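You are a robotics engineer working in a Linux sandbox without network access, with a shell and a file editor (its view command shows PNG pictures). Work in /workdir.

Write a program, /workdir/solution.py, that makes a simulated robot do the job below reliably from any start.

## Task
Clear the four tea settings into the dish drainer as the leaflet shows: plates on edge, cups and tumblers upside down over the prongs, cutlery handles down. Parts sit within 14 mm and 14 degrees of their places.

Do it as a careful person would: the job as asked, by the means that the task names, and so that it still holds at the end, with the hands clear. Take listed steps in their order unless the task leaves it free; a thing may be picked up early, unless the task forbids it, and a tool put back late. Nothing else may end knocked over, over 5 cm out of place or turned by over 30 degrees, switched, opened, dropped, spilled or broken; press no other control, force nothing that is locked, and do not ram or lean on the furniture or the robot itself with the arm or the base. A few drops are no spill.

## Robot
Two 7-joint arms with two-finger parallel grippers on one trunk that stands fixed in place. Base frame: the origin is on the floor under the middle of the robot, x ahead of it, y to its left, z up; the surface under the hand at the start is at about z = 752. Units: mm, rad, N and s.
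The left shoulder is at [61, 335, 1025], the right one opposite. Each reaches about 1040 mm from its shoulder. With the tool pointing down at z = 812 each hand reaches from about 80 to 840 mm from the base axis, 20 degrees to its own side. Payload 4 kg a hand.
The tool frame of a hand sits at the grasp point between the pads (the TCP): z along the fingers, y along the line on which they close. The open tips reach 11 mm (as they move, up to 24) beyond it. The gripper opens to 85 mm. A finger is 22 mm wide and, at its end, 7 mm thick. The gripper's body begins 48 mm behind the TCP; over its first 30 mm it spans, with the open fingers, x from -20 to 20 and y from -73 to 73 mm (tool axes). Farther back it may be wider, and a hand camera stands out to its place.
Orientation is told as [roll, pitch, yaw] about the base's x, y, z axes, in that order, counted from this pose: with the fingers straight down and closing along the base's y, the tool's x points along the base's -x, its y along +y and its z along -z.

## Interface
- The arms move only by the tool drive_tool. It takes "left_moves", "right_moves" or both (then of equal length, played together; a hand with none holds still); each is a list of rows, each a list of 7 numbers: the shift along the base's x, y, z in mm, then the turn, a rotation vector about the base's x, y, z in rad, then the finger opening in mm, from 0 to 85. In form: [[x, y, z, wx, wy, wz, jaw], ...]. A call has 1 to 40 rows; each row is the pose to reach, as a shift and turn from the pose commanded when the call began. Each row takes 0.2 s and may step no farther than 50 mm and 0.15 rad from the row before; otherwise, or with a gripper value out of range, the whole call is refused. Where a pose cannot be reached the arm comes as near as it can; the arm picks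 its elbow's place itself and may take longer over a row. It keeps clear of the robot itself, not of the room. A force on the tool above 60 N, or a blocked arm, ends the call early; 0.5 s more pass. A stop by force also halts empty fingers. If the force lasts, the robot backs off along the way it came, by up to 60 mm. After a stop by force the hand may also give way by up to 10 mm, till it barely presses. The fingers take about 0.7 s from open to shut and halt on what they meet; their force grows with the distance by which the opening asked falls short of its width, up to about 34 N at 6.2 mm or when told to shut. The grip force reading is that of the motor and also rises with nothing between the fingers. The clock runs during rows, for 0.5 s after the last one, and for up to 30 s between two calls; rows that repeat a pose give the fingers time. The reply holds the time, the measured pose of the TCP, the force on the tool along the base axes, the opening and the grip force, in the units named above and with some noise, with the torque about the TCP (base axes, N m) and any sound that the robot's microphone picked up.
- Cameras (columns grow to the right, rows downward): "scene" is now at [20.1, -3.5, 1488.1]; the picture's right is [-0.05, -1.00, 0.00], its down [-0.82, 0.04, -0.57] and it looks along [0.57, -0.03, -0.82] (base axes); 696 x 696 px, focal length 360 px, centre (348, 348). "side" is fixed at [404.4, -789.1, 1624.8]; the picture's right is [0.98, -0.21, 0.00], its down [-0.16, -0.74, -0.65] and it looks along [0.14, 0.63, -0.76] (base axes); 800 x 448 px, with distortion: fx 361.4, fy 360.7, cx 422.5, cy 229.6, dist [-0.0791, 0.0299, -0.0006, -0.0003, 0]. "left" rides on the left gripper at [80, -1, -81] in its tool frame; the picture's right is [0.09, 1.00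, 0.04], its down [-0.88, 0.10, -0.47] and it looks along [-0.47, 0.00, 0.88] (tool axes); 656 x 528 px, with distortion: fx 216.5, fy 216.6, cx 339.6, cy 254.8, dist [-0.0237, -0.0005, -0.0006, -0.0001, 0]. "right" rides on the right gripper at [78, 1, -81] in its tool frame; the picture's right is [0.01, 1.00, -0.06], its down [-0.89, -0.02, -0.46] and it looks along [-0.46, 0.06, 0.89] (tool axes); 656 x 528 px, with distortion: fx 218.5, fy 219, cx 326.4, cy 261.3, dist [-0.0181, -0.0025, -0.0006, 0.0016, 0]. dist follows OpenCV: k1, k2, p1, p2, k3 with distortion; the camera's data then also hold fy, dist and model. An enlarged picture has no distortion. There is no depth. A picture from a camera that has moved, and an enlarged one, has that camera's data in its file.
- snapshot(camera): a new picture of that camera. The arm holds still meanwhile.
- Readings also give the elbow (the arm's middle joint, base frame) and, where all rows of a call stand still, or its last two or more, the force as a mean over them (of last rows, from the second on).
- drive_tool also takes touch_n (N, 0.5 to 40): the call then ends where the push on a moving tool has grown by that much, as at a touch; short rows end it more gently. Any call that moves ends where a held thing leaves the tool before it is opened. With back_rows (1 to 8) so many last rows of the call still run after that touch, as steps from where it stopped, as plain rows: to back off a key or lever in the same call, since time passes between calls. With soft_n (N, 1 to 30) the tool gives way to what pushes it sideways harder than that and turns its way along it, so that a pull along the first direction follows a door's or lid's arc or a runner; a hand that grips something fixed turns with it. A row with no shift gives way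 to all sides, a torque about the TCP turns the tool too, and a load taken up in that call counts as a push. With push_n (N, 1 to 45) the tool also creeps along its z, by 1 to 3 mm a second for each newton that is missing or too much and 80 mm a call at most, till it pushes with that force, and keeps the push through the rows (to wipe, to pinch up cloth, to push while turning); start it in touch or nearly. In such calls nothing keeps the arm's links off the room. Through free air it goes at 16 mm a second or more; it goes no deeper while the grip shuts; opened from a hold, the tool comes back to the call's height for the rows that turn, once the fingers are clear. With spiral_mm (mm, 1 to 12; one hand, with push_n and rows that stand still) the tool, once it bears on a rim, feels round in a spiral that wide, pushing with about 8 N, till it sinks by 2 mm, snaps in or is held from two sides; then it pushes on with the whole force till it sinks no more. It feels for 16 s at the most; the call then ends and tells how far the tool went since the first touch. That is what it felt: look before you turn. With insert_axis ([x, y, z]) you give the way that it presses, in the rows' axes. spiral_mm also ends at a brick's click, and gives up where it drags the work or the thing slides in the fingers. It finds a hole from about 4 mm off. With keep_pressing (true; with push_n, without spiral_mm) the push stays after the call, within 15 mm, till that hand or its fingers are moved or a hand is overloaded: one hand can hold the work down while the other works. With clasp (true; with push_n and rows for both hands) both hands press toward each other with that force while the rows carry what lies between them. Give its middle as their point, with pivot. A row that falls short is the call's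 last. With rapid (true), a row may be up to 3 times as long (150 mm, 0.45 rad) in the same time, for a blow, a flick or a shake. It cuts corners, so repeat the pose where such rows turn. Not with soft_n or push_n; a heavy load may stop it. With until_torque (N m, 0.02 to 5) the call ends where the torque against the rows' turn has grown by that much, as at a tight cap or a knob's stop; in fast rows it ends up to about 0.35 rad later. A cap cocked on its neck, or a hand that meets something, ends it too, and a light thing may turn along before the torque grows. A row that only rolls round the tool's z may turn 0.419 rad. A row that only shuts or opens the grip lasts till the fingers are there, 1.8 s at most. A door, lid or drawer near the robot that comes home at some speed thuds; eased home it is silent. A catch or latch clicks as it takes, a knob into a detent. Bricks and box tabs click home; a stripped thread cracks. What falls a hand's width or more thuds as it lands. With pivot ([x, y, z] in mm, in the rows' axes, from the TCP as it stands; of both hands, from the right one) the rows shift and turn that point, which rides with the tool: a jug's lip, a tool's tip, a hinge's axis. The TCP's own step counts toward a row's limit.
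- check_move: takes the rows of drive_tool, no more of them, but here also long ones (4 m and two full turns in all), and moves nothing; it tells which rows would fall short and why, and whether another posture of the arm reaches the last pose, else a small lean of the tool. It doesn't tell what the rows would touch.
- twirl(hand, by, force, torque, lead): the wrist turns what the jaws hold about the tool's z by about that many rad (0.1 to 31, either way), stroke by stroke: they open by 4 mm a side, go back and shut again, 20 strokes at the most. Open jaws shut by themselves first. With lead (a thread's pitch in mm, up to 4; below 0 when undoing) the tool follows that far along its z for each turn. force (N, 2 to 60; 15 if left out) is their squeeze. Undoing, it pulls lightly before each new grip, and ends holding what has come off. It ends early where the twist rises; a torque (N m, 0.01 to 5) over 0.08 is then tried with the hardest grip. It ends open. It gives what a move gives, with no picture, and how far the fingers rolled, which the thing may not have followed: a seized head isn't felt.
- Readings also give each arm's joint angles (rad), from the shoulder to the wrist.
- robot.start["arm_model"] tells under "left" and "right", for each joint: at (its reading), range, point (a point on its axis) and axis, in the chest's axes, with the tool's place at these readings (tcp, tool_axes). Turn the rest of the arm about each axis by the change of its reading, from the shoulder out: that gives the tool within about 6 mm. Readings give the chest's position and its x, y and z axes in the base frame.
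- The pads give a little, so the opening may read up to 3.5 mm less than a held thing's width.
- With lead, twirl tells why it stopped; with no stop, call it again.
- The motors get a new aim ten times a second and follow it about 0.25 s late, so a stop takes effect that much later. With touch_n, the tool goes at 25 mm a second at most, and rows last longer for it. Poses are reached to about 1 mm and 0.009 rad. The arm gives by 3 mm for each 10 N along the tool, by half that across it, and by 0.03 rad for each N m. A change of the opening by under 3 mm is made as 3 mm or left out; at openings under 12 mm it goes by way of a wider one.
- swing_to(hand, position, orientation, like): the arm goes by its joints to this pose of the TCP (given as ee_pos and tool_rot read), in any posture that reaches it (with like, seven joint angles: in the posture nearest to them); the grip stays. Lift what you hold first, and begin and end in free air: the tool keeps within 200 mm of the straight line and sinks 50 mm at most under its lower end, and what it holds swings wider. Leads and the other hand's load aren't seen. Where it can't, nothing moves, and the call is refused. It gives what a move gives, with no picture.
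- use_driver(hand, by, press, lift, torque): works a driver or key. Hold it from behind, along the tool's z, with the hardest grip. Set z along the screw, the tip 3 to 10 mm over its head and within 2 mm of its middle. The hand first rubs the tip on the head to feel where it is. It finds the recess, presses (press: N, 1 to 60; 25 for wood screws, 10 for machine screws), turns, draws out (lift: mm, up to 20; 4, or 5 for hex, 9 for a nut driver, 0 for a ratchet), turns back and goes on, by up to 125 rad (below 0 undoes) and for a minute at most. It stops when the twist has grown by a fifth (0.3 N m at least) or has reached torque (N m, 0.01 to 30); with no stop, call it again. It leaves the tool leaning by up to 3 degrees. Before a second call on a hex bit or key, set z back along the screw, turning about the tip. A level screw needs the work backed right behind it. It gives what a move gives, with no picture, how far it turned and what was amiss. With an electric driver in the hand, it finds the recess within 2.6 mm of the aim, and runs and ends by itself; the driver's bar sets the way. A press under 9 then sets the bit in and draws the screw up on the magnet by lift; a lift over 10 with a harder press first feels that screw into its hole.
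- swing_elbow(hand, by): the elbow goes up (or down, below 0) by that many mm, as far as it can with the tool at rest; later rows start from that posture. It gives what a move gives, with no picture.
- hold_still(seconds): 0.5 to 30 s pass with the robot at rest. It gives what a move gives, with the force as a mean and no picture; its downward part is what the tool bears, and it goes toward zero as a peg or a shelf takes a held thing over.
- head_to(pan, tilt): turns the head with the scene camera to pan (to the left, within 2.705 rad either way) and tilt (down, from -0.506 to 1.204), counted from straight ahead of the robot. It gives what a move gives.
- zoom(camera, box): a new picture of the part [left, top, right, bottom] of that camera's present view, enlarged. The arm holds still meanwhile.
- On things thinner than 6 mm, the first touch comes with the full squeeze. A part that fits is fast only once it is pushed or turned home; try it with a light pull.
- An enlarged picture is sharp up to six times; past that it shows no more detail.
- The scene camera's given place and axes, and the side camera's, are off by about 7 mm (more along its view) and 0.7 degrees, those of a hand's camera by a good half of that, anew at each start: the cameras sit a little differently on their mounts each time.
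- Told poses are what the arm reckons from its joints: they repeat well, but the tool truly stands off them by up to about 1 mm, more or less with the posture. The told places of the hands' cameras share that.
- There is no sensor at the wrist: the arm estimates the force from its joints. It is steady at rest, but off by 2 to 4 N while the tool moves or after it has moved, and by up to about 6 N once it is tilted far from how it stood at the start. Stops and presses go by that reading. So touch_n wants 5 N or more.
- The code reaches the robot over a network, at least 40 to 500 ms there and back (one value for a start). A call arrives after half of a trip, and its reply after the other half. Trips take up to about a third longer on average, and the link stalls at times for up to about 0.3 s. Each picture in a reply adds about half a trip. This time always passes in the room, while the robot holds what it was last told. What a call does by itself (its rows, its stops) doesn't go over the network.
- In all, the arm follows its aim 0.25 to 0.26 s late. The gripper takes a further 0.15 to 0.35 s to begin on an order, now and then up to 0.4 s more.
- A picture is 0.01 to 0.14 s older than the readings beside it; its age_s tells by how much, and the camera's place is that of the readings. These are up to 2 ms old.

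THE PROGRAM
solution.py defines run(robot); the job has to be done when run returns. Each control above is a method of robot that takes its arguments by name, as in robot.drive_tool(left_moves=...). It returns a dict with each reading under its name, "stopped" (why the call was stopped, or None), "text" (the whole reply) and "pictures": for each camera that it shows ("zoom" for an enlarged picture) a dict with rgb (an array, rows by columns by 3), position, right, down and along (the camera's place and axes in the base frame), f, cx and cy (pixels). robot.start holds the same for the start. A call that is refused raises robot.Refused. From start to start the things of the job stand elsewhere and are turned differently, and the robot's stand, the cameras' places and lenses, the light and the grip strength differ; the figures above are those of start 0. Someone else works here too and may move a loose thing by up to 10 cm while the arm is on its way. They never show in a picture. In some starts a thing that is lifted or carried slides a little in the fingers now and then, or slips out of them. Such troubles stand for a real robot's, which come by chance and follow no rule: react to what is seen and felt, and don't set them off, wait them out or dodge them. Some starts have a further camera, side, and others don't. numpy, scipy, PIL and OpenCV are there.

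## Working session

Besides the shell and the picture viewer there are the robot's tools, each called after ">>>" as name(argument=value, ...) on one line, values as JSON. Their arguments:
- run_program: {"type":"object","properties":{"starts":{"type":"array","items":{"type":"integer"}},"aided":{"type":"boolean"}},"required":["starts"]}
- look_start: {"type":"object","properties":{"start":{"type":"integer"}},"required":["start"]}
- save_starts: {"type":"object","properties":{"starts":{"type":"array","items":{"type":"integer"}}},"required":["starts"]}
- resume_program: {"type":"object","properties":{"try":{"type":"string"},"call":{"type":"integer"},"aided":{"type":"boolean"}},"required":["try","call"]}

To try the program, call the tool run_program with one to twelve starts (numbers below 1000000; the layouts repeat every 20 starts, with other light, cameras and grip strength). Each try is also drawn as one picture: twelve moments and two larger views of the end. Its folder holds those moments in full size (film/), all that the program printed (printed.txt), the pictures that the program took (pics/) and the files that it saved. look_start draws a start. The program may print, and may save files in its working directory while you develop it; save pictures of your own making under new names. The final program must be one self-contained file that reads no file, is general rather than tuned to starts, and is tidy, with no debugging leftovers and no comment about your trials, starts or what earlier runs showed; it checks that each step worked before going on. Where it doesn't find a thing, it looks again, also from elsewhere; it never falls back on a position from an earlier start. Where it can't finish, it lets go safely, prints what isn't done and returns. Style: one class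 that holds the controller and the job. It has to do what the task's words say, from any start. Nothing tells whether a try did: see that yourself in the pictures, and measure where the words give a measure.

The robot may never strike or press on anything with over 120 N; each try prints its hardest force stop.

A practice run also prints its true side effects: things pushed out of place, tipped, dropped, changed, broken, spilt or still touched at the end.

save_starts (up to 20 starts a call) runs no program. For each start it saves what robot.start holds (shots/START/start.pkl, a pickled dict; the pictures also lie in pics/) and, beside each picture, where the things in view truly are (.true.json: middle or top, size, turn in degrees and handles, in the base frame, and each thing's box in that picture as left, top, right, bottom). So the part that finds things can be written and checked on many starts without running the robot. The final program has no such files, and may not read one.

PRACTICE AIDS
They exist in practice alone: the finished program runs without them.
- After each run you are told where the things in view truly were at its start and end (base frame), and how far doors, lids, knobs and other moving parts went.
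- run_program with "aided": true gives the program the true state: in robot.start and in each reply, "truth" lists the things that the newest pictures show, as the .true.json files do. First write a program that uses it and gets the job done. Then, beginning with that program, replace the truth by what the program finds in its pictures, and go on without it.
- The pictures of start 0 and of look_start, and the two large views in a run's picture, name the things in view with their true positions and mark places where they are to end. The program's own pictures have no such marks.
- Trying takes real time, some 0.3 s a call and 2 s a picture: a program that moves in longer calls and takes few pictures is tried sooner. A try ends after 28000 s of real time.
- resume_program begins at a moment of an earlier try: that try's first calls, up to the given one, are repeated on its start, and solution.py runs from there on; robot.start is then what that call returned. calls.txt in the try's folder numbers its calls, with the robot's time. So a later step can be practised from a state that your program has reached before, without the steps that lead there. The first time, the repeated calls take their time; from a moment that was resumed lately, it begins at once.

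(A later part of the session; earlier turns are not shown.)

```bash
cd /workdir; cat src/g_place.py; grep TROUBLE runs/029_*/log.txt | cut -c1-160
```

```text
    # --------------------------------------------------------------------- placing

    def plan_place(self, hand):
        thing = self.held[hand]
        return self.choose(hand, *self.placing_ways(hand, thing, thing.grip, thing.width, least=-1.0))

    def way_in(self, kind, goal, height):
        """The poses by which a thing goes from this height down into its place."""
        above, right = moved(goal, height * EZ), self.rack[:3, 0]
        if kind in VESSELS:
            return np.array([above, goal])
        if kind == "plate":
            return moved(above, np.array([-3 * right, -3 * right - 24 * EZ, -32 * EZ, (2 - height) * EZ]))
        # Cutlery ends leaning on the hole's rim already, so that it does not topple and roll when let go.
        end = self.scale * CUTLERY[kind][0]
        rim = pose((end[0] + self.scale * (HOLE_TOP - HOLE_FLOOR)) * EX)
        leaning = rim @ pose(self.scale * PLAY_IN_HOLE[kind] * EZ, turn(EY, -LEAN_IN_HOLE)) @ inverse(rim)
        over_hole = carry(above, (end[0], 0, -OFFSET_IN_HOLE)) - carry(above @ leaning, end)
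        return np.array([moved(above @ leaning, over_hole), goal @ leaning])

    def set_down(self, hand, *way, doubt=6.0):
        """Lowers the held thing through poses, creeps on till it rests, and takes the push off it."""
        if self.descend(hand, *way[:-1], moved(way[-1], doubt * EZ)):
            self.drive(hand, moved(way[-1], -(doubt + 2) * EZ), stride=1, touch_n=6)
        self.log("touched", self.tool(hand)[2, 3] - way[-1][2, 3], self.state[hand + "_force"])  # DEBUG
        self.drive(hand, moved(self.tool(hand), 0.5 * EZ))

    def place(self, hand, plan):
        """Lowers the held thing into its place, lets go and looks how it sits."""
        thing = self.held[hand]
        kind, goal = thing.kind, plan.way[2] @ thing.grip
        self.log("place", hand, self.free_place(hand, kind), "cost %.1f" % plan.cost, "z", plan.way[2][:3, 2], plan.q)  # DEBUG
        self.travel(plan)
        self.drive(hand, plan.way[1], stride=25)
        try:
            self.check_grip(hand, hand)
            self.check_drainer(hand)
            way = self.way_in(kind, goal, plan.way[1][2, 3] - plan.way[2][2, 3]) @ inverse(thing.grip)
            self.drive(hand, way[0])
            self.set_down(hand, *way[1:])
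            self.log("seated at %.1f" % (thing.pose[2, 3] - goal[2, 3]), self.state[hand + "_force"])  # DEBUG
            if thing.pose[2, 3] - goal[2, 3] > 14:
                self.drive(hand, way[0], stride=25)
                raise RuntimeError(f"a {kind} did not go down into its place")
        except RuntimeError:
            self.drive(hand, moved(self.aim[hand], 70 * EZ), stride=25)
            raise
        thing.place = self.free_place(hand, kind)
        self.let_go(hand)
        if kind in ROUND:
            thing.pose = goal
        self.check_seat(hand, thing)

    def let_go(self, hand):
        self.held[hand] = None
        self.grip(hand, self.opening(hand) + 9)
        self.drive(hand, self.aim[hand] @ pose((0, 0, -35)), stride=18)
        self.drive(hand, moved(self.aim[hand], 45 * EZ))

    def is_seated(self, thing, place, lenience=1.0):
        goal = self.places(thing.kind)[place, 0]
        shift = self.middle(thing) - carry(goal, self.scale * middle_of(thing.kind))
        twist = difference(self.nearest_twin(thing.kind, goal, thing.pose), thing.pose)[3:]
        length(shift) < 40 and self.log("SEAT", thing.kind, place, shift @ self.rack[:3, :3], twist @ self.rack[:3, :3] / DEG)  # DEBUG
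        trust = (1, 1, ROLL_TRUST.get(thing.kind, 1))
        return max(length(shift) / SEATED_MM, length(twist * trust) / SEATED_RAD) < lenience

    def loose_poses(self, thing):
        """Rough poses that a thing may have taken in its place."""
        if thing.kind in CUTLERY:
            tries = product([0], (-6, 0, 6), (-9, -3, 3), np.arange(0, 360, 20) * DEG, *[np.arange(-3, 4) / 10] * 2)
            tries = np.array(list(tries))
            spun = nudged(pose(rotation=turn(EX, tries[:, 3])), tries * [1, 1, 1, 0, 1, 1])
            return self.places(thing.kind)[thing.place, 0] @ spun
        centre = pose(self.scale * middle_of(thing.kind))
        play = (-14, -7, 0, 7, 14)
        shifts = ([0], [0], play) if thing.kind == "plate" else (play, play, [0])
        tries = np.array(list(product(*shifts, *[np.arange(-3, 4) * 0.08] * 2, [0])))
        return thing.pose @ centre @ nudged(np.eye(4), tries) @ inverse(centre)

    def check_seat(self, hand, thing, lenience=1.0):
        """Measures how a thing sits in its place, from more sides if in doubt; one that sits badly is to do again."""
        views = []
        for sight in ((0.0, 0.2), *SIGHTS[1:]):
            views.append(self.look_from_above(hand, self.middle(thing) + 20 * EZ, 240, 100, sight))
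            views += self.look_at(thing, "scene")
            freedom = self.freedom(thing.kind, thing.pose, (3, 3, 1), (0.04, 0.04, 0.1 * (thing.kind in CUTLERY)))
            seen = self.refit(views, thing, freedom, self.loose_poses(thing))
            if seen and self.is_seated(thing, thing.place, lenience):
                return
        thing.place = None
        if not seen:
            self.forget(thing)
        raise RuntimeError(f"a {thing.kind} does not sit in its place")

    def plan_rest(self, hand, picker):
        """Plans to set the held thing on a free spot of the table near the picker, as level as the grip allows."""
        thing, solids = self.held[hand], self.solids()
        spots = carry(self.rack, list(product(range(-440, 441, 20), range(-100, 161, 20), [0])))
        room = self.gap(spots[:, None] + 15 * EZ, 0, solids[1:])
        fitness = (np.minimum(room, 75 if thing.kind in VESSELS else 95) / 5
                   - length(spots - self.arm[picker].points[0], axis=1) / 200)
        chosen = []
        for k in np.argsort(-fitness):
            if room[k] > 30 and len(chosen) < 8 and all(length(spots[k] - spots[j]) > 70 for j in chosen):
                chosen.append(k)
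        hinge, balls = thing.grip[1, :3], self.load_balls(thing)
        ways, costs = [], []
        for flip, tilt, spin in product((0, 180)[:1 + (thing.kind != "plate")], range(-90, 91, 10), range(0, 360, 30)):
            rotation = turn(EZ, spin * DEG) @ turn(EX, flip * DEG) @ turn(hinge, tilt * DEG)
            tool = pose(rotation=rotation) @ inverse(thing.grip)
            points = carry(tool, balls[:, :3])
            tools = moved(tool, spots[chosen] - np.r_[points.mean(0)[:2], (points[:, 2] - balls[:, 3]).min()])
            ways += list(moved(tools[:, None], np.outer((90, 8, -9), EZ)))
            costs += list(abs(tilt) / (1 if thing.kind in VESSELS else 4) + flip / 90 - fitness[chosen])
        free = self.hand_gap(hand, np.array(ways)[:, 1], thing.width + 9, solids) > 12
        return self.choose(hand, ways, np.where(free, costs, np.inf))

    def put_down(self, hand):
        """Sets the held thing on the table, to be taken afresh so that the other hand comes to place it."""
        thing = self.held[hand]
        picker = hand if thing.kind in CUTLERY else OTHER[hand]
        plan = required(self.plan_rest(hand, picker), f"there is no room to put a {thing.kind} down")
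        self.log("put down", hand, thing.kind, carry(inverse(self.rack), plan.way[2][:3, 3]), (plan.way[2] @ thing.grip)[2, :3])  # DEBUG
        self.travel(plan)
        self.drive(hand, plan.way[1], stride=25)
        self.set_down(hand, plan.way[2], doubt=12)
        self.forget(thing)
        thing.picker = picker
        self.let_go(hand)

    def empty(self, hand):
        """Makes sure that the hand holds nothing, and lets its next move open it."""
        if self.held[hand]:
            self.put_down(hand)
        self.jaw[hand] = 85.0

    # --------------------------------------------------------------------- the job

    def holder(self, thing):
        return next((hand for hand in HANDS if self.held[hand] is thing), None)

    def is_covered(self, plate):
        return any(thing.kind in CUTLERY and self.is_waiting(thing)
                   and length(self.middle(thing) - self.middle(plate)) < 80 for thing in self.things)

    def stow(self, thing):
        """Takes a thing to its place, by way of the other hand if need be."""
        if thing.kind == "plate" and self.is_covered(thing):
            raise RuntimeError("cutlery still lies on a plate")
        for place in self.free_places(thing.kind):
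            if not self.holder(thing) and self.is_seated(thing, place, 0.8):
                thing.place = place
                return
        hand = self.holder(thing) or self.pick(thing)
        plan = self.plan_place(hand)
        if not plan:
            hand = self.hand_over(hand)
            plan = self.plan_place(hand)
        if not plan:
            self.put_down(hand)
            raise RuntimeError(f"the {hand} hand does not reach the place for a {thing.kind}")
        self.place(hand, plan)

    def attempt(self, action, *arguments):
        """Does an action and tells whether it worked."""
        try:
            action(*arguments)
        except (RuntimeError, self.robot.Refused) as trouble:
            print("Trouble:", trouble)
            self.log("TROUBLE", trouble); self.trouble(trouble)  # DEBUG
            return False
        return True

    def next_thing(self, kinds):
        """What to see to next: a held thing, a lost one, one that lies in the drainer, then the others in turn."""
        def rank(thing):
            if self.holder(thing) or thing.pose is None:
                return (-2 if self.holder(thing) else -1,)
            return not self.is_in_drainer(thing), thing.tries // 3, KINDS.index(thing.kind), thing.pose[1, 3] < 0, thing.pose[0, 3]

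        return min((thing for thing in self.things if thing.place is None and thing.tries < TRIES
                    and (thing.kind in kinds or thing.pose is None)), key=rank, default=None)

    def stow_all(self, kinds):
        """Stows all things of these kinds; one that keeps failing in the hand is put down and taken afresh."""
        failures = 0
        while thing := self.next_thing(kinds):
            self.log("=====", thing.kind, thing.tries)  # DEBUG
            self.variety = np.clip(thing.tries / 2 - 0.5, 0, 2.5)
            worked = self.attempt(self.search if thing.pose is None else self.stow, thing)
            thing.tries += not worked
            failures = failures + 1 if self.holder(thing) else 0
            if failures > 2 or (failures and thing.tries >= TRIES):
                self.attempt(self.put_down, self.holder(thing))

    def inspect(self, kinds, lenience):
        """Looks again at the stowed things of these kinds; those that have left their places are to do again."""
        hand = "right" if kinds[-1] in VESSELS else "left"
        stowed = [thing for thing in self.things if thing.kind in kinds and thing.place is not None]
        self.log("===== inspect")  # DEBUG
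        self.attempt(self.park, OTHER[hand])
        for thing in sorted(stowed, key=lambda thing: (thing.kind, thing.place)):
            self.attempt(self.check_seat, hand, thing, lenience)

    def clear_table(self):
        """Takes the leaflet's steps in turn, and at last looks whether the cutlery has been shaken."""
        if any(self.attempt(self.take_bearings) for _ in range(3)):
            for kinds, lenience in zip(LEAFLET_STEPS + LEAFLET_STEPS[:1], (1.0, 1.0, 1.0, 1.3)):
                self.stow_all(kinds)
                self.inspect(kinds, lenience)
                self.stow_all(kinds)
        self.finish()

    def finish(self):
        """Empties the hands, takes them clear and tells what is not done."""
        for hand in self.inner_first():
            any(self.attempt(self.empty, hand) for _ in range(3))
            self.attempt(self.park, hand)
        undone = [thing.kind for thing in self.things if thing.place is None]
        print("Not in the drainer: " + ", ".join(undone) if undone else "All four settings are in the drainer.")
runs/029_start66/log.txt:1306 TROUBLE a tumbler is no longer where it was
runs/029_start68/log.txt: 182 TROUBLE a spoon slipped out of the left hand
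runs/029_start68/log.txt:1017 TROUBLE a cup slipped out of the right hand
runs/029_start68/log.txt:1222 TROUBLE a tumbler slipped out of the right hand
runs/029_start83/log.txt: 123 TROUBLE a spoon slipped out of the left hand
runs/029_start84/log.txt: 846 TROUBLE a cup is no longer where it was
```

```bash
cd /workdir; cat src/b_arm.py
```

```text
    # ------------------------------------------------------------------ kinematics

    def tool(self, hand):
        rotation = Rotation.from_euler("xyz", self.state[hand + "_tool_rot"]).as_matrix()
        return pose(self.state[hand + "_ee_pos"], rotation @ DOWN)

    def joints(self, hand):
        return np.array(self.state[hand + "_joint angles"])

    def opening(self, hand):
        return self.state[hand + "_opening"]

    def read_arm(self, hand):
        model = self.robot.start["arm_model"][hand]
        chest = pose(self.state["chest position"], np.transpose(self.state["chest axes"]))
        tool = pose(model["tcp"], Rotation.from_matrix(np.transpose(model["tool_axes"])).as_matrix())
        low, high = np.transpose(model["range"])
        return Record(at=np.array(model["at"]), low=low, high=high, points=carry(chest, model["point"]),
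                      axes=unit(model["axis"]) @ chest[:3, :3].T, tool=chest @ tool)

    def forward(self, hand, q):
        """Joint points, joint axes and tool poses for rows of joint angles."""
        arm = self.arm[hand]
        chain = np.tile(np.eye(4), (len(q), 1, 1))
        link = chain.copy()
        points, directions = [], []
        for point, axis, angle in zip(arm.points, arm.axes, (q - arm.at).T):
            points.append(carry(chain, point))
            directions.append(chain[:, :3, :3] @ axis)
            link[:, :3, :3] = turn(axis, angle)
            link[:, :3, 3] = point - link[:, :3, :3] @ point
            chain = chain @ link
        return np.stack(points, 1), np.stack(directions, 1), chain @ arm.tool

    def solve(self, hand, q, targets, rounds=6, oriented=True):
        """The joint angles near q that reach the targets, and the room left to the joints' ends."""
        q = np.array(q)
        for remaining in range(rounds, -1, -1):
            points, directions, tools = self.forward(hand, q)
            offset = targets[:, :3, :3] @ np.swapaxes(tools[:, :3, :3], 1, 2)
            twist = (offset - np.swapaxes(offset, 1, 2))[:, (2, 0, 1), (1, 2, 0)] / 2
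            error = np.concatenate([(targets[:, :3, 3] - tools[:, :3, 3]) / 400, twist * oriented], 1)
            if not remaining:
                break
            levers = np.cross(directions, tools[:, None, :3, 3] - points)
            rates = np.concatenate([levers / 400, directions * oriented], 2)
            normal = np.swapaxes(rates, 1, 2) @ rates + 2e-4 * np.eye(6)
            step = (rates @ np.linalg.solve(normal, error[..., None]))[..., 0]
            q += step / np.maximum(1, np.abs(step).max(1, keepdims=True) / 0.4)
        arm = self.arm[hand]
        room = np.minimum(q - arm.low - [0, 0, 0, 0.2, 0, 0, 0], arm.high - q).min(1)
        return q, np.where(length(error, axis=1) < 2e-3, room, -1.0)

    def postures(self, hand, targets):
        """Arm postures for each target, over elbow places and both bends of the wrist."""
        arm, side = self.arm[hand], SIDE[hand]
        shoulder = np.r_[arm.points[0, :2], arm.points[1, 2]]
        upper, lower = length(arm.points[3] - arm.points[1]), length(arm.points[5] - arm.points[3])
        wrists = targets[:, :3, 3] - length(arm.tool[:3, 3] - arm.points[5]) * targets[:, :3, 2] - shoulder
        span = length(wrists, axis=1)
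        within = np.flatnonzero((span > 250) & (span < upper + lower - 3))
        index, swivel, bend = (a.ravel() for a in np.meshgrid(within, (-0.7, -0.3, 0.1, 0.45, 0.8, 1.15), (1, -1)))
        if not len(index):
            return index, np.zeros((0, 7))
        wrist, span = wrists[index], span[index, None]
        outward = side * unit(np.cross(EZ, wrist))
        upward = side * np.cross(unit(wrist), outward)
        along = (upper ** 2 - lower ** 2 + span ** 2) / (2 * span)
        bulge = np.cos(swivel)[:, None] * upward + np.sin(swivel)[:, None] * outward
        elbow = along * unit(wrist) + np.sqrt(upper ** 2 - along ** 2) * bulge
        frame, angles = np.tile(np.eye(3), (len(index), 1, 1)), []
        for direction, sign in ((unit(elbow), 1), (unit(wrist - elbow), 1), (targets[index, :3, 2], bend)):
            x, y, z = np.einsum("nij,ni->jn", frame, direction)
            angles += [np.arctan2(sign * y, sign * x), sign * np.arccos(np.clip(z, -1, 1))]
            frame = frame @ turn(EZ, angles[-2]) @ turn(EY, angles[-1])
        x, y, _ = np.einsum("nij,ni->jn", frame, -targets[index, :3, 0])
        seeds = np.stack(angles + [np.arctan2(y, x)], 1) * [-side, 1, side, 1, side, 1, side]
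        q, room = self.solve(hand, seeds, targets[index], 4)
        good = room > 0.08
        return index[good], q[good]

    # ------------------------------------------------------------------- clearance

    @staticmethod
    def tip(opening):
        """How far the finger tips reach beyond the TCP at this opening."""
        return np.sqrt(57.5 ** 2 - (opening / 2 - 5.7) ** 2) - 33.0

    def hand_balls(self, hand, opening):
        """Balls (x, y, z, radius) in the tool frame that cover the gripper and the wrist."""
        half, tip = opening / 2, self.tip(opening)
        crank = 0.8 * (1 - opening / 85) - 0.12
        knuckle = np.array([28 + 31.7 * np.cos(crank), -83.5 + 31.7 * np.sin(crank)])
        joint = np.array([half + 22, tip - 51])
        finger = [(7.5, half + 4, tip - 4, 4), (2.5, half + 4, tip - 4, 4)]
        finger += [(4.5, half + 7, tip - back, 7.5) for back in (13, 23, 33)]
        finger += [(11, half + 9, tip - 45, 9), (11, (half + 22) / 2, (tip - 122) / 2, 9)]
        finger += [(5, *(joint + part * (knuckle - joint)), 10) for part in (0, 0.33, 0.67, 1)]
        balls = [(a * x, b * y, z, r) for x, y, z, r in finger for a in (-1, 1) for b in (-1, 1)]
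        balls += [(0, -14, -72, 26), (0, 14, -72, 26), (0, 0, -103, 42), (0, 0, -135, 44), (-35, 0, -110, 22)]
        balls += [(55, y, -152, 22) for y in (-30, 0, 30)]
        balls += [(0, 0, z, 47) for z in (-175, -215, -260, -309)]
        balls.append((*carry(self.mount[hand], (0, 0, -12)), 30))
        return np.array(balls)

    def arm_balls(self, hand, q):
        """Middles of the balls of 55 mm radius that cover the upper arm and the forearm."""
        points = self.forward(hand, q)[0]
        parts = np.linspace(0.2, 1, 5)[None, :, None]
        return np.concatenate([points[:, [a]] + parts * (points[:, [b]] - points[:, [a]])
                               for a, b in ((1, 3), (3, 5))], 1)

    @staticmethod
    def box(frame, low, high):
        low, high = np.asarray(low, float), np.asarray(high, float)
        return Record(into=inverse(frame @ pose((low + high) / 2)), half=(high - low) / 2)

    @staticmethod
    def ring(frame, inner, outer, low, high):
        return Record(into=inverse(frame @ pose((0, 0, (low + high) / 2))), radius=(inner + outer) / 2,
                      half=np.array([outer - inner, high - low]) / 2)

    @staticmethod
    def gap(points, radii, solids):
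        """The least distance between each row of balls and the solids."""
        least = np.full(points.shape[:-2], 200.0)
        for solid in solids:
            local = points @ solid.into[:3, :3].T + solid.into[:3, 3]
            if len(solid.half) == 2:
                local = np.stack([np.hypot(local[..., 0], local[..., 1]) - solid.radius, local[..., 2]], -1)
            outside = length(np.maximum(np.abs(local) - solid.half, 0), axis=-1)
            least = np.minimum(least, (outside - radii).min(-1))
        return least

    def hand_gap(self, hand, poses, opening, solids):
        balls = self.hand_balls(hand, opening)
        return self.gap(carry(poses, balls[:, :3]), balls[:, 3], solids)

    def solids_of(self, kind, frame):
        if kind == "plate":
            rings, boxes = [(0, 44, 0, 6), (44, 51, 3, 11), (51, 58, 8, 15), (58, 74.7, 13, 18)], []
        elif kind in VESSELS:
            rings = [(0, ROUND[kind].mouth[0] - 0.5, 0, ROUND[kind].mouth[1])]
            boxes = [((20, -3.5, 12), (45, 3.5, 46))] * (kind == "cup")
        else:
            edge = edge_of(kind)
            parts = [np.r_[edge[k:k + 4], edge[k:k + 4] * [1, -1, 1]] for k in range(0, len(edge) - 1, 3)]
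            rings, boxes = [], [(part.min(0) - EZ, part.max(0) + EZ) for part in parts]
        return ([self.ring(frame, *self.scale * np.array(ring)) for ring in rings]
                + [self.box(frame, *self.scale * np.array(box)) for box in boxes])

    def rack_solids(self):
        s = self.scale
        boxes = [((-210, -143, 0), (210, 143, RACK_FLOOR)), BLOCK]
        boxes += [((-190, v - 2.5, 0), (-15, v + 2.5, PEG_TOP)) for v in (26.6, 80)]
        boxes += [((-210, v - 2.5, 0), (-4, v + 2.5, 31)) for v in (10.6, 95.6)]
        boxes += [((-210, v - 3, 0), (210, v + 3, 34)) for v in (-140, 140)]
        boxes += [((u - 3, -143, 0), (u + 3, 143, 34)) for u in (-207, 207)]
        boxes += [((u - 2, v - 2, 0), (u + 2, v + 2, PRONG_TOP[kind])) for kind, u in PRONG_U.items() for v in PRONG_V]
        return [self.box(self.rack, s * np.array(low), s * np.array(high)) for low, high in boxes]

    def solids(self, *without):
        """The table, then all that stands on it, but for the given things and those in the hands."""
        skipped = [id(thing) for thing in (*without, *self.held.values())]
        solids = [self.box(np.eye(4), (-300, -1500, 0), (2500, 1500, self.table))] + self.furniture
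        solids += [] if self.rack is None else self.rack_solids()
        for thing in self.things:
            if id(thing) not in skipped and thing.pose is not None:
                solids += self.solids_of(thing.kind, thing.pose)
        return solids

    def body_balls(self, hand, q, loaded=True):
        """Middles and radii of the balls that cover an arm with its hand and load, for rows of joint angles."""
        balls = self.hand_balls(hand, self.opening(hand))
        if loaded and self.held[hand]:
            balls = np.r_[balls, self.load_balls(self.held[hand])]
        links = self.arm_balls(hand, q)
        points = np.concatenate([carry(self.forward(hand, q)[2], balls[:, :3]), links], 1)
        return points, np.r_[balls[:, 3], np.full(links.shape[1], 55.0)]

    def load_balls(self, thing):
        if thing.kind == "plate":
            balls = [(*(58 * heading(a) + 10 * EZ), 18) for a in np.arange(12) * 30 * DEG] + [(0, 0, 10, 25)]
        elif thing.kind in VESSELS:
            balls = [(0, 0, z, 31) for z in (18, ROUND[thing.kind].mouth[1] - 18)] + [(30, 0, 28, 18)]
        else:
            balls = [(x, 0, 0, 12) for x in range(-60, 61, 20)]
        balls = self.scale * np.array(balls, float)
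        return np.c_[carry(thing.grip, balls[:, :3]), balls[:, 3]]

    def gap_between_arms(self, hand, q, other_q=None, thinnest=8):
        """The distance between the arms with their loads; the robot wants its thick links farther apart."""
        other_q = self.joints(OTHER[hand])[None] if other_q is None else other_q
        (points, radii), (others, other_radii) = (
            (points[:, radii > thinnest], (radii + 22 * (radii > 45))[radii > thinnest])
            for points, radii in (self.body_balls(hand, q), self.body_balls(OTHER[hand], other_q)))
        apart = length(points[:, :, None] - others[:, None], axis=-1)
        return (apart - radii[:, None] - other_radii).min((1, 2))

    def path_gaps(self, hand, path):
        """The clearance of an arm with its load at each step of a path of joint angles."""
        return np.minimum(self.gap(*self.body_balls(hand, path), self.solids()), self.gap_between_arms(hand, path))

    # -------------------------------------------------------------------- planning

    def strain(self, hand, first, ways):
        """How awkward it is to go each way (a row of poses) from each first posture."""
        q, room, bend, stride = first, np.inf, np.inf, 0.0
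        for step in range(ways.shape[1]):
            following, left = self.solve(hand, q, ways[:, step], 6 if step else 1)
            stride = np.maximum(stride, np.abs(following - q).max(1))
            q, room = following, np.minimum(room, left)
            bend = np.minimum(bend, q[:, 5] * np.sign(first[:, 5]))
        gap = self.gap(self.arm_balls(hand, q)[:, :-1], 55.0, self.solids())
        strain = (0.8 * (first[:, 5] < 0) + 12 * np.maximum(0, 0.35 - room) + 6 * np.maximum(0, 0.4 - bend)
                  + 3 * np.maximum(0, 0.3 - first[:, 1]) + 0.5 * np.maximum(0, np.abs(first[:, 2] + 0.5) - 0.5))
        return np.where((room < 0.08) | (gap < 15) | (bend < 0.1) | (stride > 1.2), np.inf, strain)

    def best_postures(self, hand, ways, effort):
        """For each way its best first posture and the cost of taking that up."""
        index, first = self.postures(hand, ways[:, 0])
        costs, best = np.full(len(ways), np.inf), np.zeros((len(ways), 7))
        if len(index):
            change = np.abs(first - self.joints(hand))
            cost = effort * (0.5 * change.max(1) + 0.1 * change.sum(1)) + self.strain(hand, first, ways[index])
            for k in np.argsort(-cost):
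                costs[index[k]], best[index[k]] = cost[k], first[k]
        return best, costs

    def choose(self, hand, ways, costs=0.0, effort=1.0, batch=80):
        """A plan for the cheapest of the ways that the arm can go, or None."""
        ways, costs = np.asarray(ways), costs + self.variety * self.random.random(len(ways))
        order = [k for k in np.argsort(costs, kind="stable") if np.isfinite(costs[k])]
        found = None
        for begin in range(0, len(order), batch):
            part = order[begin:begin + batch]
            if found and found.cost < costs[part[0]] + 0.5:
                break
            q, extra = self.best_postures(hand, ways[part], effort)
            total = extra + costs[part]
            k = int(np.argmin(total))
            if total[k] < (found.cost if found else np.inf):
                found = Record(hand=hand, index=part[k], way=ways[part[k]], q=q[k], cost=total[k])
        return found

    # ---------------------------------------------------------------------- moving

    @staticmethod
    def steps(start, targets, stride, twist):
        """Poses from start through the targets, no farther apart than stride and twist."""
        poses = []
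        for target in targets:
            change = difference(start, target)
            count = int(max(1, np.ceil(length(change[:3]) / stride), np.ceil(length(change[3:]) / twist)))
            poses += [nudged(start, change * k / count) for k in range(1, count + 1)]
            start = target
        return poses

    def note(self, hand, reply, target):
        """Takes in the reply to a move and tells whether the tool got to its target."""
        self.state.update(reply)
        error = difference(self.tool(hand), target)
        arrived = not reply["stopped"] and length(error[:3]) < 6 and length(error[3:]) < 0.05
        self.aim[hand] = target if arrived else self.tool(hand)
        if not arrived or "sound" in reply["text"]: self.log("   short:", hand, reply["stopped"], error.round(2), self.joints(hand), [l for l in reply["text"].split("\n") if not l.startswith(("left_", "right_", "chest", "head"))])  # DEBUG
        if "left the tool" in (reply["stopped"] or ""):
            self.state.update(self.robot.hold_still(seconds=2.0))
        self.check_hold()
        return arrived

    def check_hold(self):
        """Moves the held things along with the hands, and gives up one on which the fingers have shut."""
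        for hand, thing in self.held.items():
            if thing:
                thing.pose = self.tool(hand) @ thing.grip
                if self.opening(hand) < max(1.0, thing.width - 12):
                    self.held[hand] = None
                    self.forget(thing)
                    raise RuntimeError(f"a {thing.kind} slipped out of the {hand} hand")

    def drive(self, hand, *targets, jaw=None, stride=STRIDE, twist=TWIST, rest=0, **options):
        """Moves the tool in straight lines through the targets; tells whether it got there."""
        if jaw is not None:
            self.jaw[hand] = float(np.clip(jaw, 0, 85))
        poses = self.steps(self.aim[hand], targets, stride, twist) + [targets[-1]] * rest
        for begin in range(0, len(poses), 40):
            part = poses[begin:begin + 40]
            rows = [difference(self.aim[hand], step).tolist() + [self.jaw[hand]] for step in part]
            if not self.note(hand, self.robot.drive_tool(**{hand + "_moves": rows}, **options), part[-1]):
                return False
        return True

    def grip(self, hand, *openings, rest=1):
        """Takes the fingers through these openings and returns the one that they end at."""
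        openings = [float(np.clip(opening, 0, 85)) for opening in openings]
        self.jaw[hand] = openings[-1]
        rows = [[0.0] * 6 + [opening] for opening in openings + openings[-1:] * rest]
        self.note(hand, self.robot.drive_tool(**{hand + "_moves": rows}), self.aim[hand])
        return self.opening(hand)

    def swing(self, hand, q):
        target = self.forward(hand, q[None])[2][0]
        rotation = target[:3, :3] @ DOWN
        yaw = np.arctan2(rotation[1, 0], rotation[0, 0])
        rest = turn(EZ, -yaw) @ rotation
        angles = [np.arctan2(-rest[1, 2], rest[1, 1]), np.arctan2(-rest[2, 0], rest[0, 0]), yaw]
        reply = self.robot.swing_to(hand=hand, position=target[:3, 3].tolist(),
                                    orientation=[float(a) for a in angles], like=q.tolist())
        return self.note(hand, reply, target)

    def follow(self, hand, poses):
        """The joint angles with which the arm would follow these poses, or None where it could not."""
        path = [self.joints(hand)]
        for step in poses:
            q, room = self.solve(hand, path[-1][None], step[None], 3)
            if room[0] < 0.05 or np.abs(q[0] - path[-1]).max() > 0.4:
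                return None
            path.append(q[0])

    def is_clear(self, hand, path, wanted):
        """Whether a path keeps the wanted clearance, or near its ends at least the one that they have."""
        gaps = self.path_gaps(hand, path)
        gone = np.r_[0, np.cumsum(np.abs(np.diff(path, axis=0)).max(1))]
        needed = np.minimum(gaps[0] - 2 + 25 * gone, gaps[-1] - 2 + 25 * (gone[-1] - gone))
        return bool(np.all(gaps >= np.minimum(needed, wanted)))

    @staticmethod
    def blend(start, end):
        return np.linspace(start, end, int(np.abs(end - start).max() / 0.07) + 4)

    def paths(self, hand, goal):
        """Paths of joint angles to a posture, first with the TCP on a straight line, then on higher arches."""
        plain = self.blend(self.joints(hand), goal)
        tools = self.forward(hand, plain)[2]
        part = np.linspace(0, 1, len(plain))[:, None]
        line = tools[0, :3, 3] + part * (tools[-1, :3, 3] - tools[0, :3, 3])
        arch = np.minimum(1, 3.5 * np.minimum(part, 1 - part))
        inward = np.r_[480, SIDE[hand] * 330, 0] - line.mean(0) * [1, 1, 0]
        for bulge in [h * EZ for h in (0, 50, 110)] + [h * EZ + inward for h in (60, 140, 240)]:
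            tools[:, :3, 3] = line + arch * bulge
            path, room = self.solve(hand, plain, tools, 8, oriented=False)
            if room[1:-1].min() > min(0.03, room[0] - 0.03):
                yield path
        yield plain

    def can_swing(self, hand, start, end, wanted):
        path = self.blend(start, end)
        points = self.forward(hand, path)[2][:, :3, 3]
        line = np.linspace(points[0], points[-1], len(points))
        return (length(points - line, axis=1).max() < 120 and points[:, 2].min() > line[:, 2].min() - 30
                and self.is_clear(hand, path, wanted))

    def driven_way(self, plan, path, wanted):
        """Poses along a path by which the arm can be driven into a posture fit for the plan, or None."""
        hand = plan.hand
        tools = self.forward(hand, path)[2]
        marks = [self.aim[hand]]
        for here, following in zip(tools[1:], tools[2:]):
            change = difference(marks[-1], following)
            if length(change[:3]) > STRIDE or length(change[3:]) > TWIST:
                marks.append(here)
        marks = marks[1:] + [plan.way[0]]
        driven = self.follow(hand, self.steps(self.aim[hand], marks, STRIDE, TWIST))
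        if driven is None or np.abs(driven[:, 5]).min() < 0.25 or np.abs(driven[-1] - plan.q).max() > 0.9:
            return None
        reached, planned = self.strain(hand, np.array([driven[-1], plan.q]), np.array([plan.way] * 2))
        return marks if reached < planned + 0.4 and self.is_clear(hand, driven, wanted) else None

    def swing_along(self, hand, path, wanted):
        at, last = 0, len(path) - 1
        farthest = last
        while at < last:
            ahead = range(farthest, at, -3)
            to = next((k for k in ahead if self.can_swing(hand, path[at], path[k], wanted - 5)), ahead[-1])
            try:
                if not self.swing(hand, path[to]):
                    return False
                at, farthest = to, last
            except self.robot.Refused:
                if to - at < 2:
                    return False
                farthest = (at + to) // 2
        return True

    def make_room(self, plan):
        """Takes the other arm as far aside as a plan needs."""
        hand = plan.hand
        passing = next(self.paths(hand, plan.q))
        gaps, aside = self.gap_between_arms(hand, passing), None
        for place in PARKING:
            if gaps[-1] < 80 or gaps.min() < min(45, gaps[0] - 5):
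                aside = self.plan_parking(OTHER[hand], place)
                gaps = self.gap_between_arms(hand, passing, aside.q[None])
        if aside:
            self.travel(aside, alone=True)

    def travel(self, plan, alone=False):
        """Takes the arm through free air to the beginning of a planned way; the other arm makes room."""
        hand, blocked = plan.hand, 0
        if not alone:
            self.make_room(plan)
        for wanted in (30, 30, 15, 8):
            paths = islice(self.paths(hand, plan.q), 2 * blocked, None)
            path = next((path for path in paths if self.is_clear(hand, path, wanted)), None)
            if path is not None:
                marks = self.driven_way(plan, path, wanted)
                if self.drive(hand, *marks) if marks else self.swing_along(hand, path, wanted):
                    return
                blocked += 1
        raise RuntimeError(f"the {hand} arm finds no free way")

    def plan_parking(self, hand, place):
        position = (place[0], SIDE[hand] * place[1], self.table + 270)
        ways = pose(position, turn(EZ, np.arange(0, 360, 20) * DEG) @ DOWN)[:, None]
        return required(self.choose(hand, ways), f"the {hand} arm can't get out of the way")

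    def park(self, hand):
        """Takes the hand up and out to its own side."""
        self.travel(self.plan_parking(hand, PARKING[0]))

    def inner_first(self):
        return sorted(HANDS, key=lambda hand: SIDE[hand] * self.aim[hand][1, 3])
```

```bash
cd /workdir; cat dev/debug.py; cat dev/off.py; cat build.sh; cat dev/l.sh
```

```text
    def log(self, *words):
        if not hasattr(self, "logfile"):
            self.logfile = open("log.txt", "w"); np.set_printoptions(precision=1, suppress=True, linewidth=200)
        print("%4.0f" % self.state["clock"], *words, file=self.logfile, flush=True)

    def true_pose(self, kind, near):
        best = None
        for t in getattr(self, "seen", []):
            if kind in t["name"]:
                d = length(np.array(t["centre"]) - near)
                if d < 60 and (best is None or d < best[0]): best = (d, t)

    def report(self, what, thing, score, *more):
        c = carry(thing.pose, self.scale * (middle_of(thing.kind) + [10.2 * (thing.kind == "cup"), 0, 1.1 * (thing.kind == "plate")]))
        t = self.true_pose(thing.kind, c)
        tilt = np.arccos(np.clip(thing.pose[2, 2], -1, 1)) / DEG
        yaw = np.arctan2(thing.pose[1, 0], thing.pose[0, 0]) / DEG
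        self.log("  v%d" % getattr(self, "nview", 0), what, thing.kind, "%.2f" % score, c.round(), "y%.0f t%.0f" % (yaw, tilt),
                 *(("| err", c - t["centre"], "y%.0f t%s" % (t["yaw"], t.get("tilt", 0)), {k: v for k, v in t.items() if k not in ("name", "centre", "size", "yaw", "tilt", "box", "foot_top_z", "handles")} or "", unit(np.array(t["centre"]) - t["handles"][0]) / DEG - thing.pose[:3, 0] / DEG if thing.kind in CUTLERY and "handles" in t else "") if t else ()), *more)

    def keep_view(self, camera, picture):
        import pickle
        self.nview = getattr(self, "nview", 0) + 1
        with open("views.pkl", "ab") as f:
            pickle.dump(dict(n=self.nview, camera=camera, picture={k: v for k, v in picture.items() if k != "rgb"}, truth=self.seen,
                             state={k: v for k, v in self.state.items() if k not in ("pictures", "truth", "text", "arm_model")},
                             things=self.things, held=self.held, rack=self.rack, scale=self.scale, table=self.table, grey=self.grey,
                             err=self.camera_error, furniture=self.furniture, mount=self.mount), f)

    def trouble(self, trouble):
        if self.state["clock"] > getattr(self, "limit", 3300): raise ValueError("practice time is up")


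_print = print
def print(*a, **k):
    if not a or str(a[0]) != "Trouble:": _print(*a, **k)


def run(robot):
    import traceback
    if robot.start["clock"] > 1:
        import pickle, glob
        d = Dishwasher.__new__(Dishwasher)
        vars(d).update(pickle.load(open(min(glob.glob("/workdir/dev/res/*.pkl"), key=lambda p: abs(float(p.split("/")[-1][:-4]) - robot.start["clock"])), "rb")))
        d.robot, d.state = robot, dict(robot.start)
        d.aim = {h: d.tool(h) for h in HANDS}; d.jaw = {h: 0.0 if d.held[h] else min(85.0, max(0.0, d.opening(h))) for h in HANDS}
        d.first_survey.rgb = d.first_survey.rgb.astype(np.float32)
        d.take_bearings = lambda: None
        if any(t.tries == 99 for t in d.things): d.inspect = lambda *a: None; d.limit = d.state["clock"] + 450
    else:
        d = Dishwasher(robot)
    try:
        d.clear_table()
    except Exception:
        d.log(traceback.format_exc()); print(traceback.format_exc()[-600:])
import pickle,numpy as np,cv2,sys,subprocess,glob,time
src=''.join(open(f).read() for f in sorted(glob.glob('/workdir/src/[a-y]_*.py')))
open('/tmp/all.py','w').write(src+open('/workdir/dev/debug.py').read()); sys.path.insert(0,'/tmp')
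from all import *
np.set_printoptions(precision=2,suppress=True,linewidth=170)
def fake(s,D=None):
    st=pickle.load(open(f'/workdir/shots/{s}/start.pkl','rb'))
    d=Dishwasher(Record(start=st))
    if D: d.rack,d.scale,d.table,d.grey,d.camera_error=D['rack'],D['scale'],D['table'],D['grey'],D['err']
    return d
def ortho(d,v,frame,hx,hy,res,tick=10):
    g=d.grid(frame,hx,hy,res); im=np.ascontiguousarray(np.clip(d.sample(v,v.rgb,g)*1.3,0,255).astype(np.uint8)[::-1])
    for x in range(-int(hx/tick)*tick,int(hx)+1,tick):
        for y in range(-int(hy/tick)*tick,int(hy)+1,tick):
            cv2.drawMarker(im,(int((x+hx)/res),int((hy-y)/res)),(0,255,0) if x and y else (255,255,0),cv2.MARKER_CROSS,7,1)
        cv2.putText(im,str(x),(int((x+hx)/res)-10,12),0,.45,(255,255,255),1)
    return im
def save(im,name='/workdir/dev/m.png'): cv2.imwrite(name,np.ascontiguousarray(im[...,::-1]))
def tile(ims,cols,w,h):
    ims=[cv2.resize(np.clip(i,0,255).astype(np.uint8),(w,h),interpolation=cv2.INTER_AREA) for i in ims]
    while len(ims)%cols: ims.append(ims[0]*0)
    return np.vstack([np.hstack(ims[k:k+cols]) for k in range(0,len(ims),cols)])
def draw(d,v,kind,P,im=None,col=(0,255,0)):
    if im is None: im=np.ascontiguousarray(np.clip(v.rgb*1.2,0,255).astype(np.uint8))
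    for l in d.contours(kind,P[None],v.pose[:3,3])[0]:
        cv2.polylines(im,[(d.project(v,carry(P,d.scale*l[0]))*16).astype(np.int32)],False,col,1,cv2.LINE_AA,4)
    return im
def prep(d,v):
    v.rgb=v.rgb.astype(np.float32)
    if not hasattr(v,'arms'): v.arms=[]
    d.prepare(v); return v
KIND=lambda t: next((k for k in ('plate','cup','tumbler','fork','spoon') if k in t['name']),None)
def tpose(d,t):
    k=KIND(t); c=np.array(t['centre']); yaw=t['yaw']*DEG if 'yaw' in t else 0
    if k in CUTLERY: return pose(c,turn(EZ,yaw)@turn(EY,2.2*DEG))
    if k=='cup': c=c-10.2*d.scale*heading(yaw)
    return pose((c[0],c[1],d.table),turn(EZ,yaw))
_C={}
def records(run):
    if run not in _C:
        R=[]
        with open(f'/workdir/runs/{run}/views.pkl','rb') as f:
            while True:
                try: R.append(pickle.load(f))
                except EOFError: break
        _C[run]=(R,sorted(glob.glob(f'/workdir/runs/{run}/pics/*_zoom.png'),key=lambda p:int(p.split('/')[-1].split('_')[0])))
    return _C[run]
def load(run,n):
    import copy
    R,F=records(run); r=copy.deepcopy(R[n-1]); d=fake(0,r); d.state=r['state']; d.things=r['things']; d.held=r['held']; d.mount=r['mount']; d.furniture=r['furniture']; d.seen=r['truth']
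    d.log=lambda *a:print(*a); d.aim={h:d.tool(h) for h in HANDS}
    p=dict(r['picture'],rgb=cv2.imread(F[n-1])[...,::-1]); v=d.view_of(r['camera'],p); d.prepare(v); return d,v
def show(d,v,things=None,mask=True):
    im=np.ascontiguousarray(np.clip(v.rgb*1.25,0,255).astype(np.uint8))
    if mask: im[cv2.morphologyEx((v.clear>5000).astype(np.uint8),cv2.MORPH_GRADIENT,np.ones((2,2)))>0]=(255,0,255)
    for t in (d.things if things is None else things):
        if t.pose is not None and (d.middle(t)-v.pose[:3,3])@v.pose[:3,2]>40:
            draw(d,v,t.kind,t.pose,im)
            if t.kind=='cup': cv2.polylines(im,[d.project(v,carry(t.pose,d.scale*HANDLE)).astype(np.int32)],False,(255,0,0),1)
    return im
def reload(d,run,n):
    """view n of a run with d's calibration"""
    R,F=records(run); r=R[n-1]; keep=d.state,d.held; d.state,d.held=r['state'],r['held']
    v=d.view_of(r['camera'],dict(r['picture'],rgb=cv2.imread(F[n-1])[...,::-1])); d.state,d.held=keep; return v
def resurvey(run,n,res=None):
    """the survey whose last tile is view n; first survey from dev/res/<res>.pkl or the run's own"""
    d,_=load(run,n); R,F=records(run); d.travel=lambda *a,**k:None; d.plan_parking=lambda *a:0
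    def build(n):
        it=iter(range(n-7,n+1)); d.zoom=lambda *a:reload(d,run,next(it)); keep=d.state; d.state=R[n-1]['state']; v=d.survey(); d.state=keep; return v
    if res:
        S=pickle.load(open(f'/workdir/dev/res/{res}.pkl','rb')); d.lens=S['lens']; f=d.first_survey=S['first_survey']; f.rgb=f.rgb.astype(np.float32)
    else:
        import json; J=json.load(open(sorted(glob.glob(f'/workdir/runs/{run}/pics/*_scene.json'))[1])); d.lens['scene']=dict(J,rgb=np.zeros((696,696,3),np.uint8))
        k=next(r['n'] for r in R[1:] if r['camera']=='scene')+7; d.first_survey=build(k); d.first_survey.things=[t for t in R[k+8]['things'] if t.pose is not None]
    return d,build(n)
def recal(d,run):
    """redo the calibration of an old run with the present code; things move along with the drainer's change"""
    T,S,rack,sc=pickle.load(open('/workdir/dev/cal.pkl','rb'))[run]; R,F=records(run)
    import json; J=json.load(open(sorted(glob.glob(f'/workdir/runs/{run}/pics/*_scene.json'))[1])); d.lens['scene']=dict(R[0]['picture'],f=J['f'],cx=J['cx'],cy=J['cy'],rgb=np.zeros((696,696,3),np.uint8))
    old=d.view_of('scene',d.lens['scene']); P=np.array([d.middle(t) for t in R[22]['things'] if t.kind in ROUND and t.pose is not None]); px=d.project(old,P)
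    d.adjust(S); new=d.view_of('scene',d.lens['scene']); rays=np.c_[(px-new.centre)/new.focal,np.ones(len(px))]*800; H=carry(d.rack,d.scale*d.holes())
    d.adjust_head(np.r_[carry(new.pose,rays),H],np.r_[P,H])
cd /workdir; cat src/[a-y]_*.py dev/debug.py > solution.py; python3 -c "import solution"
# l.sh RUN [lines] [from_time] [width]: short log
awk -v t=${3:-0} '$1>=t' /workdir/runs/$(echo $1 | sed s/s/_start/)/log.txt | grep -v -E "refit (plate|cup|tumbler) 0\.[4-9]|=====|changed by as much|drainer 0\.[5-9]|seated at" | sed -E 's/ +/ /g; s/\[ /[/g; s/ \]/]/g; s/^( [0-9]+ (pick|place|meet) [^]]*\]( jaw [0-9]+)?).*/\1/; s/^( [0-9]+ (gripped|taken|touched) [^[]*).*/\1/' | cut -c1-${4:-130} | uniq | head -${2:-30}
```

```bash
cd /workdir/dev; cat mock.py; cat ed.py; cat t25.py
```

```text
from off import *
import traceback
class Refused(Exception): pass
class Robot:
    Refused=Refused
    def __init__(s,k): s.start=pickle.load(open(f'/workdir/shots/{k}/start.pkl','rb')); s.st={k:v for k,v in s.start.items() if k!='pictures'}; s.calls=0; s.sw=0; s.mingap=99
    def out(s,h,q,t):
        T=s.d.forward(h,q[None])[2][0]; s.st[h+'_joint angles']=q; s.st[h+'_ee_pos']=T[:3,3]; s.st[h+'_tool_rot']=Rotation.from_matrix(T[:3,:3]@DOWN).as_euler('xyz')
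        s.st['clock']+=t+.3; s.st['stopped']=None; s.st['text']=''; s.calls+=1; return dict(s.st)
    def drive_tool(s,left_moves=None,right_moves=None,**o):
        h='left' if left_moves else 'right'; d=s.d; q=d.joints(h); last=np.zeros(6)
        for r in left_moves or right_moves:
            r=np.array(r); assert length(r[:3]-last[:3])<50 and length(r[3:6]-last[3:])<.3 or length(r[3:6])>2; last=r[:6]
            q=d.solve(h,q[None],nudged(d.aim[h],r[:6])[None],4)[0][0]
        s.st[h+'_opening']=max(r[6],d.mock_width(h) if r[6]==0 else 0)
        return s.out(h,q,.5+.2*len(left_moves or right_moves))
    def swing_to(s,hand,position,orientation,like):
        t=.95+2.87*np.abs(np.array(like)-s.d.joints(hand)).max(); s.sw+=t; return s.out(hand,np.array(like),t)
    def hold_still(s,seconds): s.st['clock']+=seconds; return dict(s.st)
class M(Dishwasher):
    def log(s,*w):
        s.lines.append(' '.join(str(x) for x in ('%.0f'%s.state['clock'],)+w))
    def mock_width(s,h):
        if s.held[h]: return s.held[h].width
        t=min(s.things,key=lambda t:min(length((t.pose@g.tool)[:3,3]-s.aim[h][:3,3]) for g in s.G[t.kind][::2]))
        return min(s.G[t.kind],key=lambda g:length((t.pose@g.tool)[:3,3]-s.aim[h][:3,3])).width
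    def calibrate(s): s.G={k:s.grips(k) for k in KINDS}
    def find_leaflet(s): s.furniture=[s.box(pose(s.rack[:3,3]+(255,-90,0),turn(EY,30*DEG)),(-8,-222,0),(200,222,310))]
    def survey(s,*a): pass
    def take_bearings(s):
        for h in HANDS: s.park(h)
        s.calibrate(); s.find_leaflet()
    def check_place(s,*a): pass
    def check_grip(s,*a): return True
    def check_seat(s,*a): return True
    def check_drainer(s,*a): return False
    def inspect(s,*a): return True
    def trouble(s,e):
        s.tr=getattr(s,'tr',[])+[str(e)]
        if len(s.tr)>6: raise Exception(str(e))
    def forget(s,t):
        z=np.sign(t.pose[2,2])*EZ; c=s.middle(t); c[2]=s.table+(s.scale*middle_of(t.kind)[2] if t.kind in ROUND else 6.5)
        t.pose=pose(c,axes(z,t.pose[:3,0]))@pose(-s.scale*middle_of(t.kind)); t.last=c
def one(n):
    L=pickle.load(open('/workdir/dev/layouts.pkl','rb'))[n%10]; r=Robot((n+n//10)%10); d=M(r); r.d=d; d.lines=[]; rng=np.random.default_rng(n)
    np.set_printoptions(precision=1)
    sh=np.zeros(3) if n<10 else np.r_[rng.uniform(470,665),rng.uniform(-100,100),0]-L['rack'][:3,3]*[1,1,0]
    d.rack=moved(L['rack'],sh); d.scale=L['scale']; d.table=d.rack[2,3]
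    P=[p for k,p in L['things']]
    if n>=10: P[12:]=[p@pose(rotation=turn(EZ,0)) for p in rng.permutation(P[12:])]
    d.things=[t for t,p in zip(d.things,P) if p is not None]
    for t,p in zip(d.things,[p for p in P if p is not None]): t.pose=moved(p,sh)
    for t in d.things:
        while n>=10 and t.kind=='cup':
            t.pose=t.pose@pose(rotation=turn(EZ,rng.uniform(0,7)))
            if d.gap(carry(t.pose,[(40,0,30)]),5,d.solids(t))>4: break
    t0=time.time(); err=''
    try: d.clear_table()
    except Exception: err=traceback.format_exc()[-400:]
    open(f'/tmp/mock{n}.txt','w').write('\n'.join(d.lines))
    return f"{n} {d.rack[:2,3].round()} placed {sum(t.place is not None for t in d.things)}/{len(d.things)} clock {d.state['clock']:.0f} swing {r.sw:.0f} calls {r.calls} cpu {time.time()-t0:.0f} {getattr(d,'tr','')} {err if len(sys.argv)>3 else err.strip().split(chr(10))[-1]}"
if __name__=='__main__':
    from multiprocessing import Pool
    for o in Pool(2).imap(one,range(int(sys.argv[1]),int(sys.argv[2]))): print(o,flush=True)
def sub(f,a,b):
    s=open('/workdir/src/'+f).read(); assert s.count(a)==1,(f,a,s.count(a)); open('/workdir/src/'+f,'w').write(s.replace(a,b))
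def method(f,name,text):
    """replace a whole method"""
    import re
    s=open('/workdir/src/'+f).read(); m=re.search(r'(    @staticmethod\n)?    def '+name+r'\(.*?(?=\n    def |\n    @static|\n    # ---|\Z)',s,re.S); assert m,(f,name)
    open('/workdir/src/'+f,'w').write(s[:m.start()]+(text.strip('\n')+'\n' if text else '')+s[m.end()+(not text):])
# t25.py RUN last_tile res kind : survey + three close views
from off import *
run,n,res,kind=sys.argv[1],int(sys.argv[2]),int(sys.argv[3]),sys.argv[4]
d,v=resurvey(run,n,res); d.mark_changes(v,kind)
t=next(t for t in d.things if t.pose is None); d.mask([v],t); last=np.r_[t.last[:2],d.table]; print(t.last)
F=np.array(d.candidates([v],t,d.resting_poses(v,kind,d.grid(pose(last),120,120,4)),8)); sc=d.match([v],kind,F,1.5).score; print(sc); im=None
for k in np.argsort(-sc)[:3][::-1]: im=draw(d,v,kind,F[k],im,(0,255,0) if k==np.argmax(sc) else (255,0,0))
c=d.project(v,last).astype(int); S=np.s_[max(0,c[1]-200):c[1]+200,max(0,c[0]-250):c[0]+250]
ims=[im[S],np.dstack([(1-v.maps['unchanged'])*255*(v.clear>5e3)]*3)[S],v.rgb[S]*1.2]
ims+=[reload(d,run,n+k).rgb*1.2 for k in (1,2,3)]
save(tile(ims,3,480,386))
```

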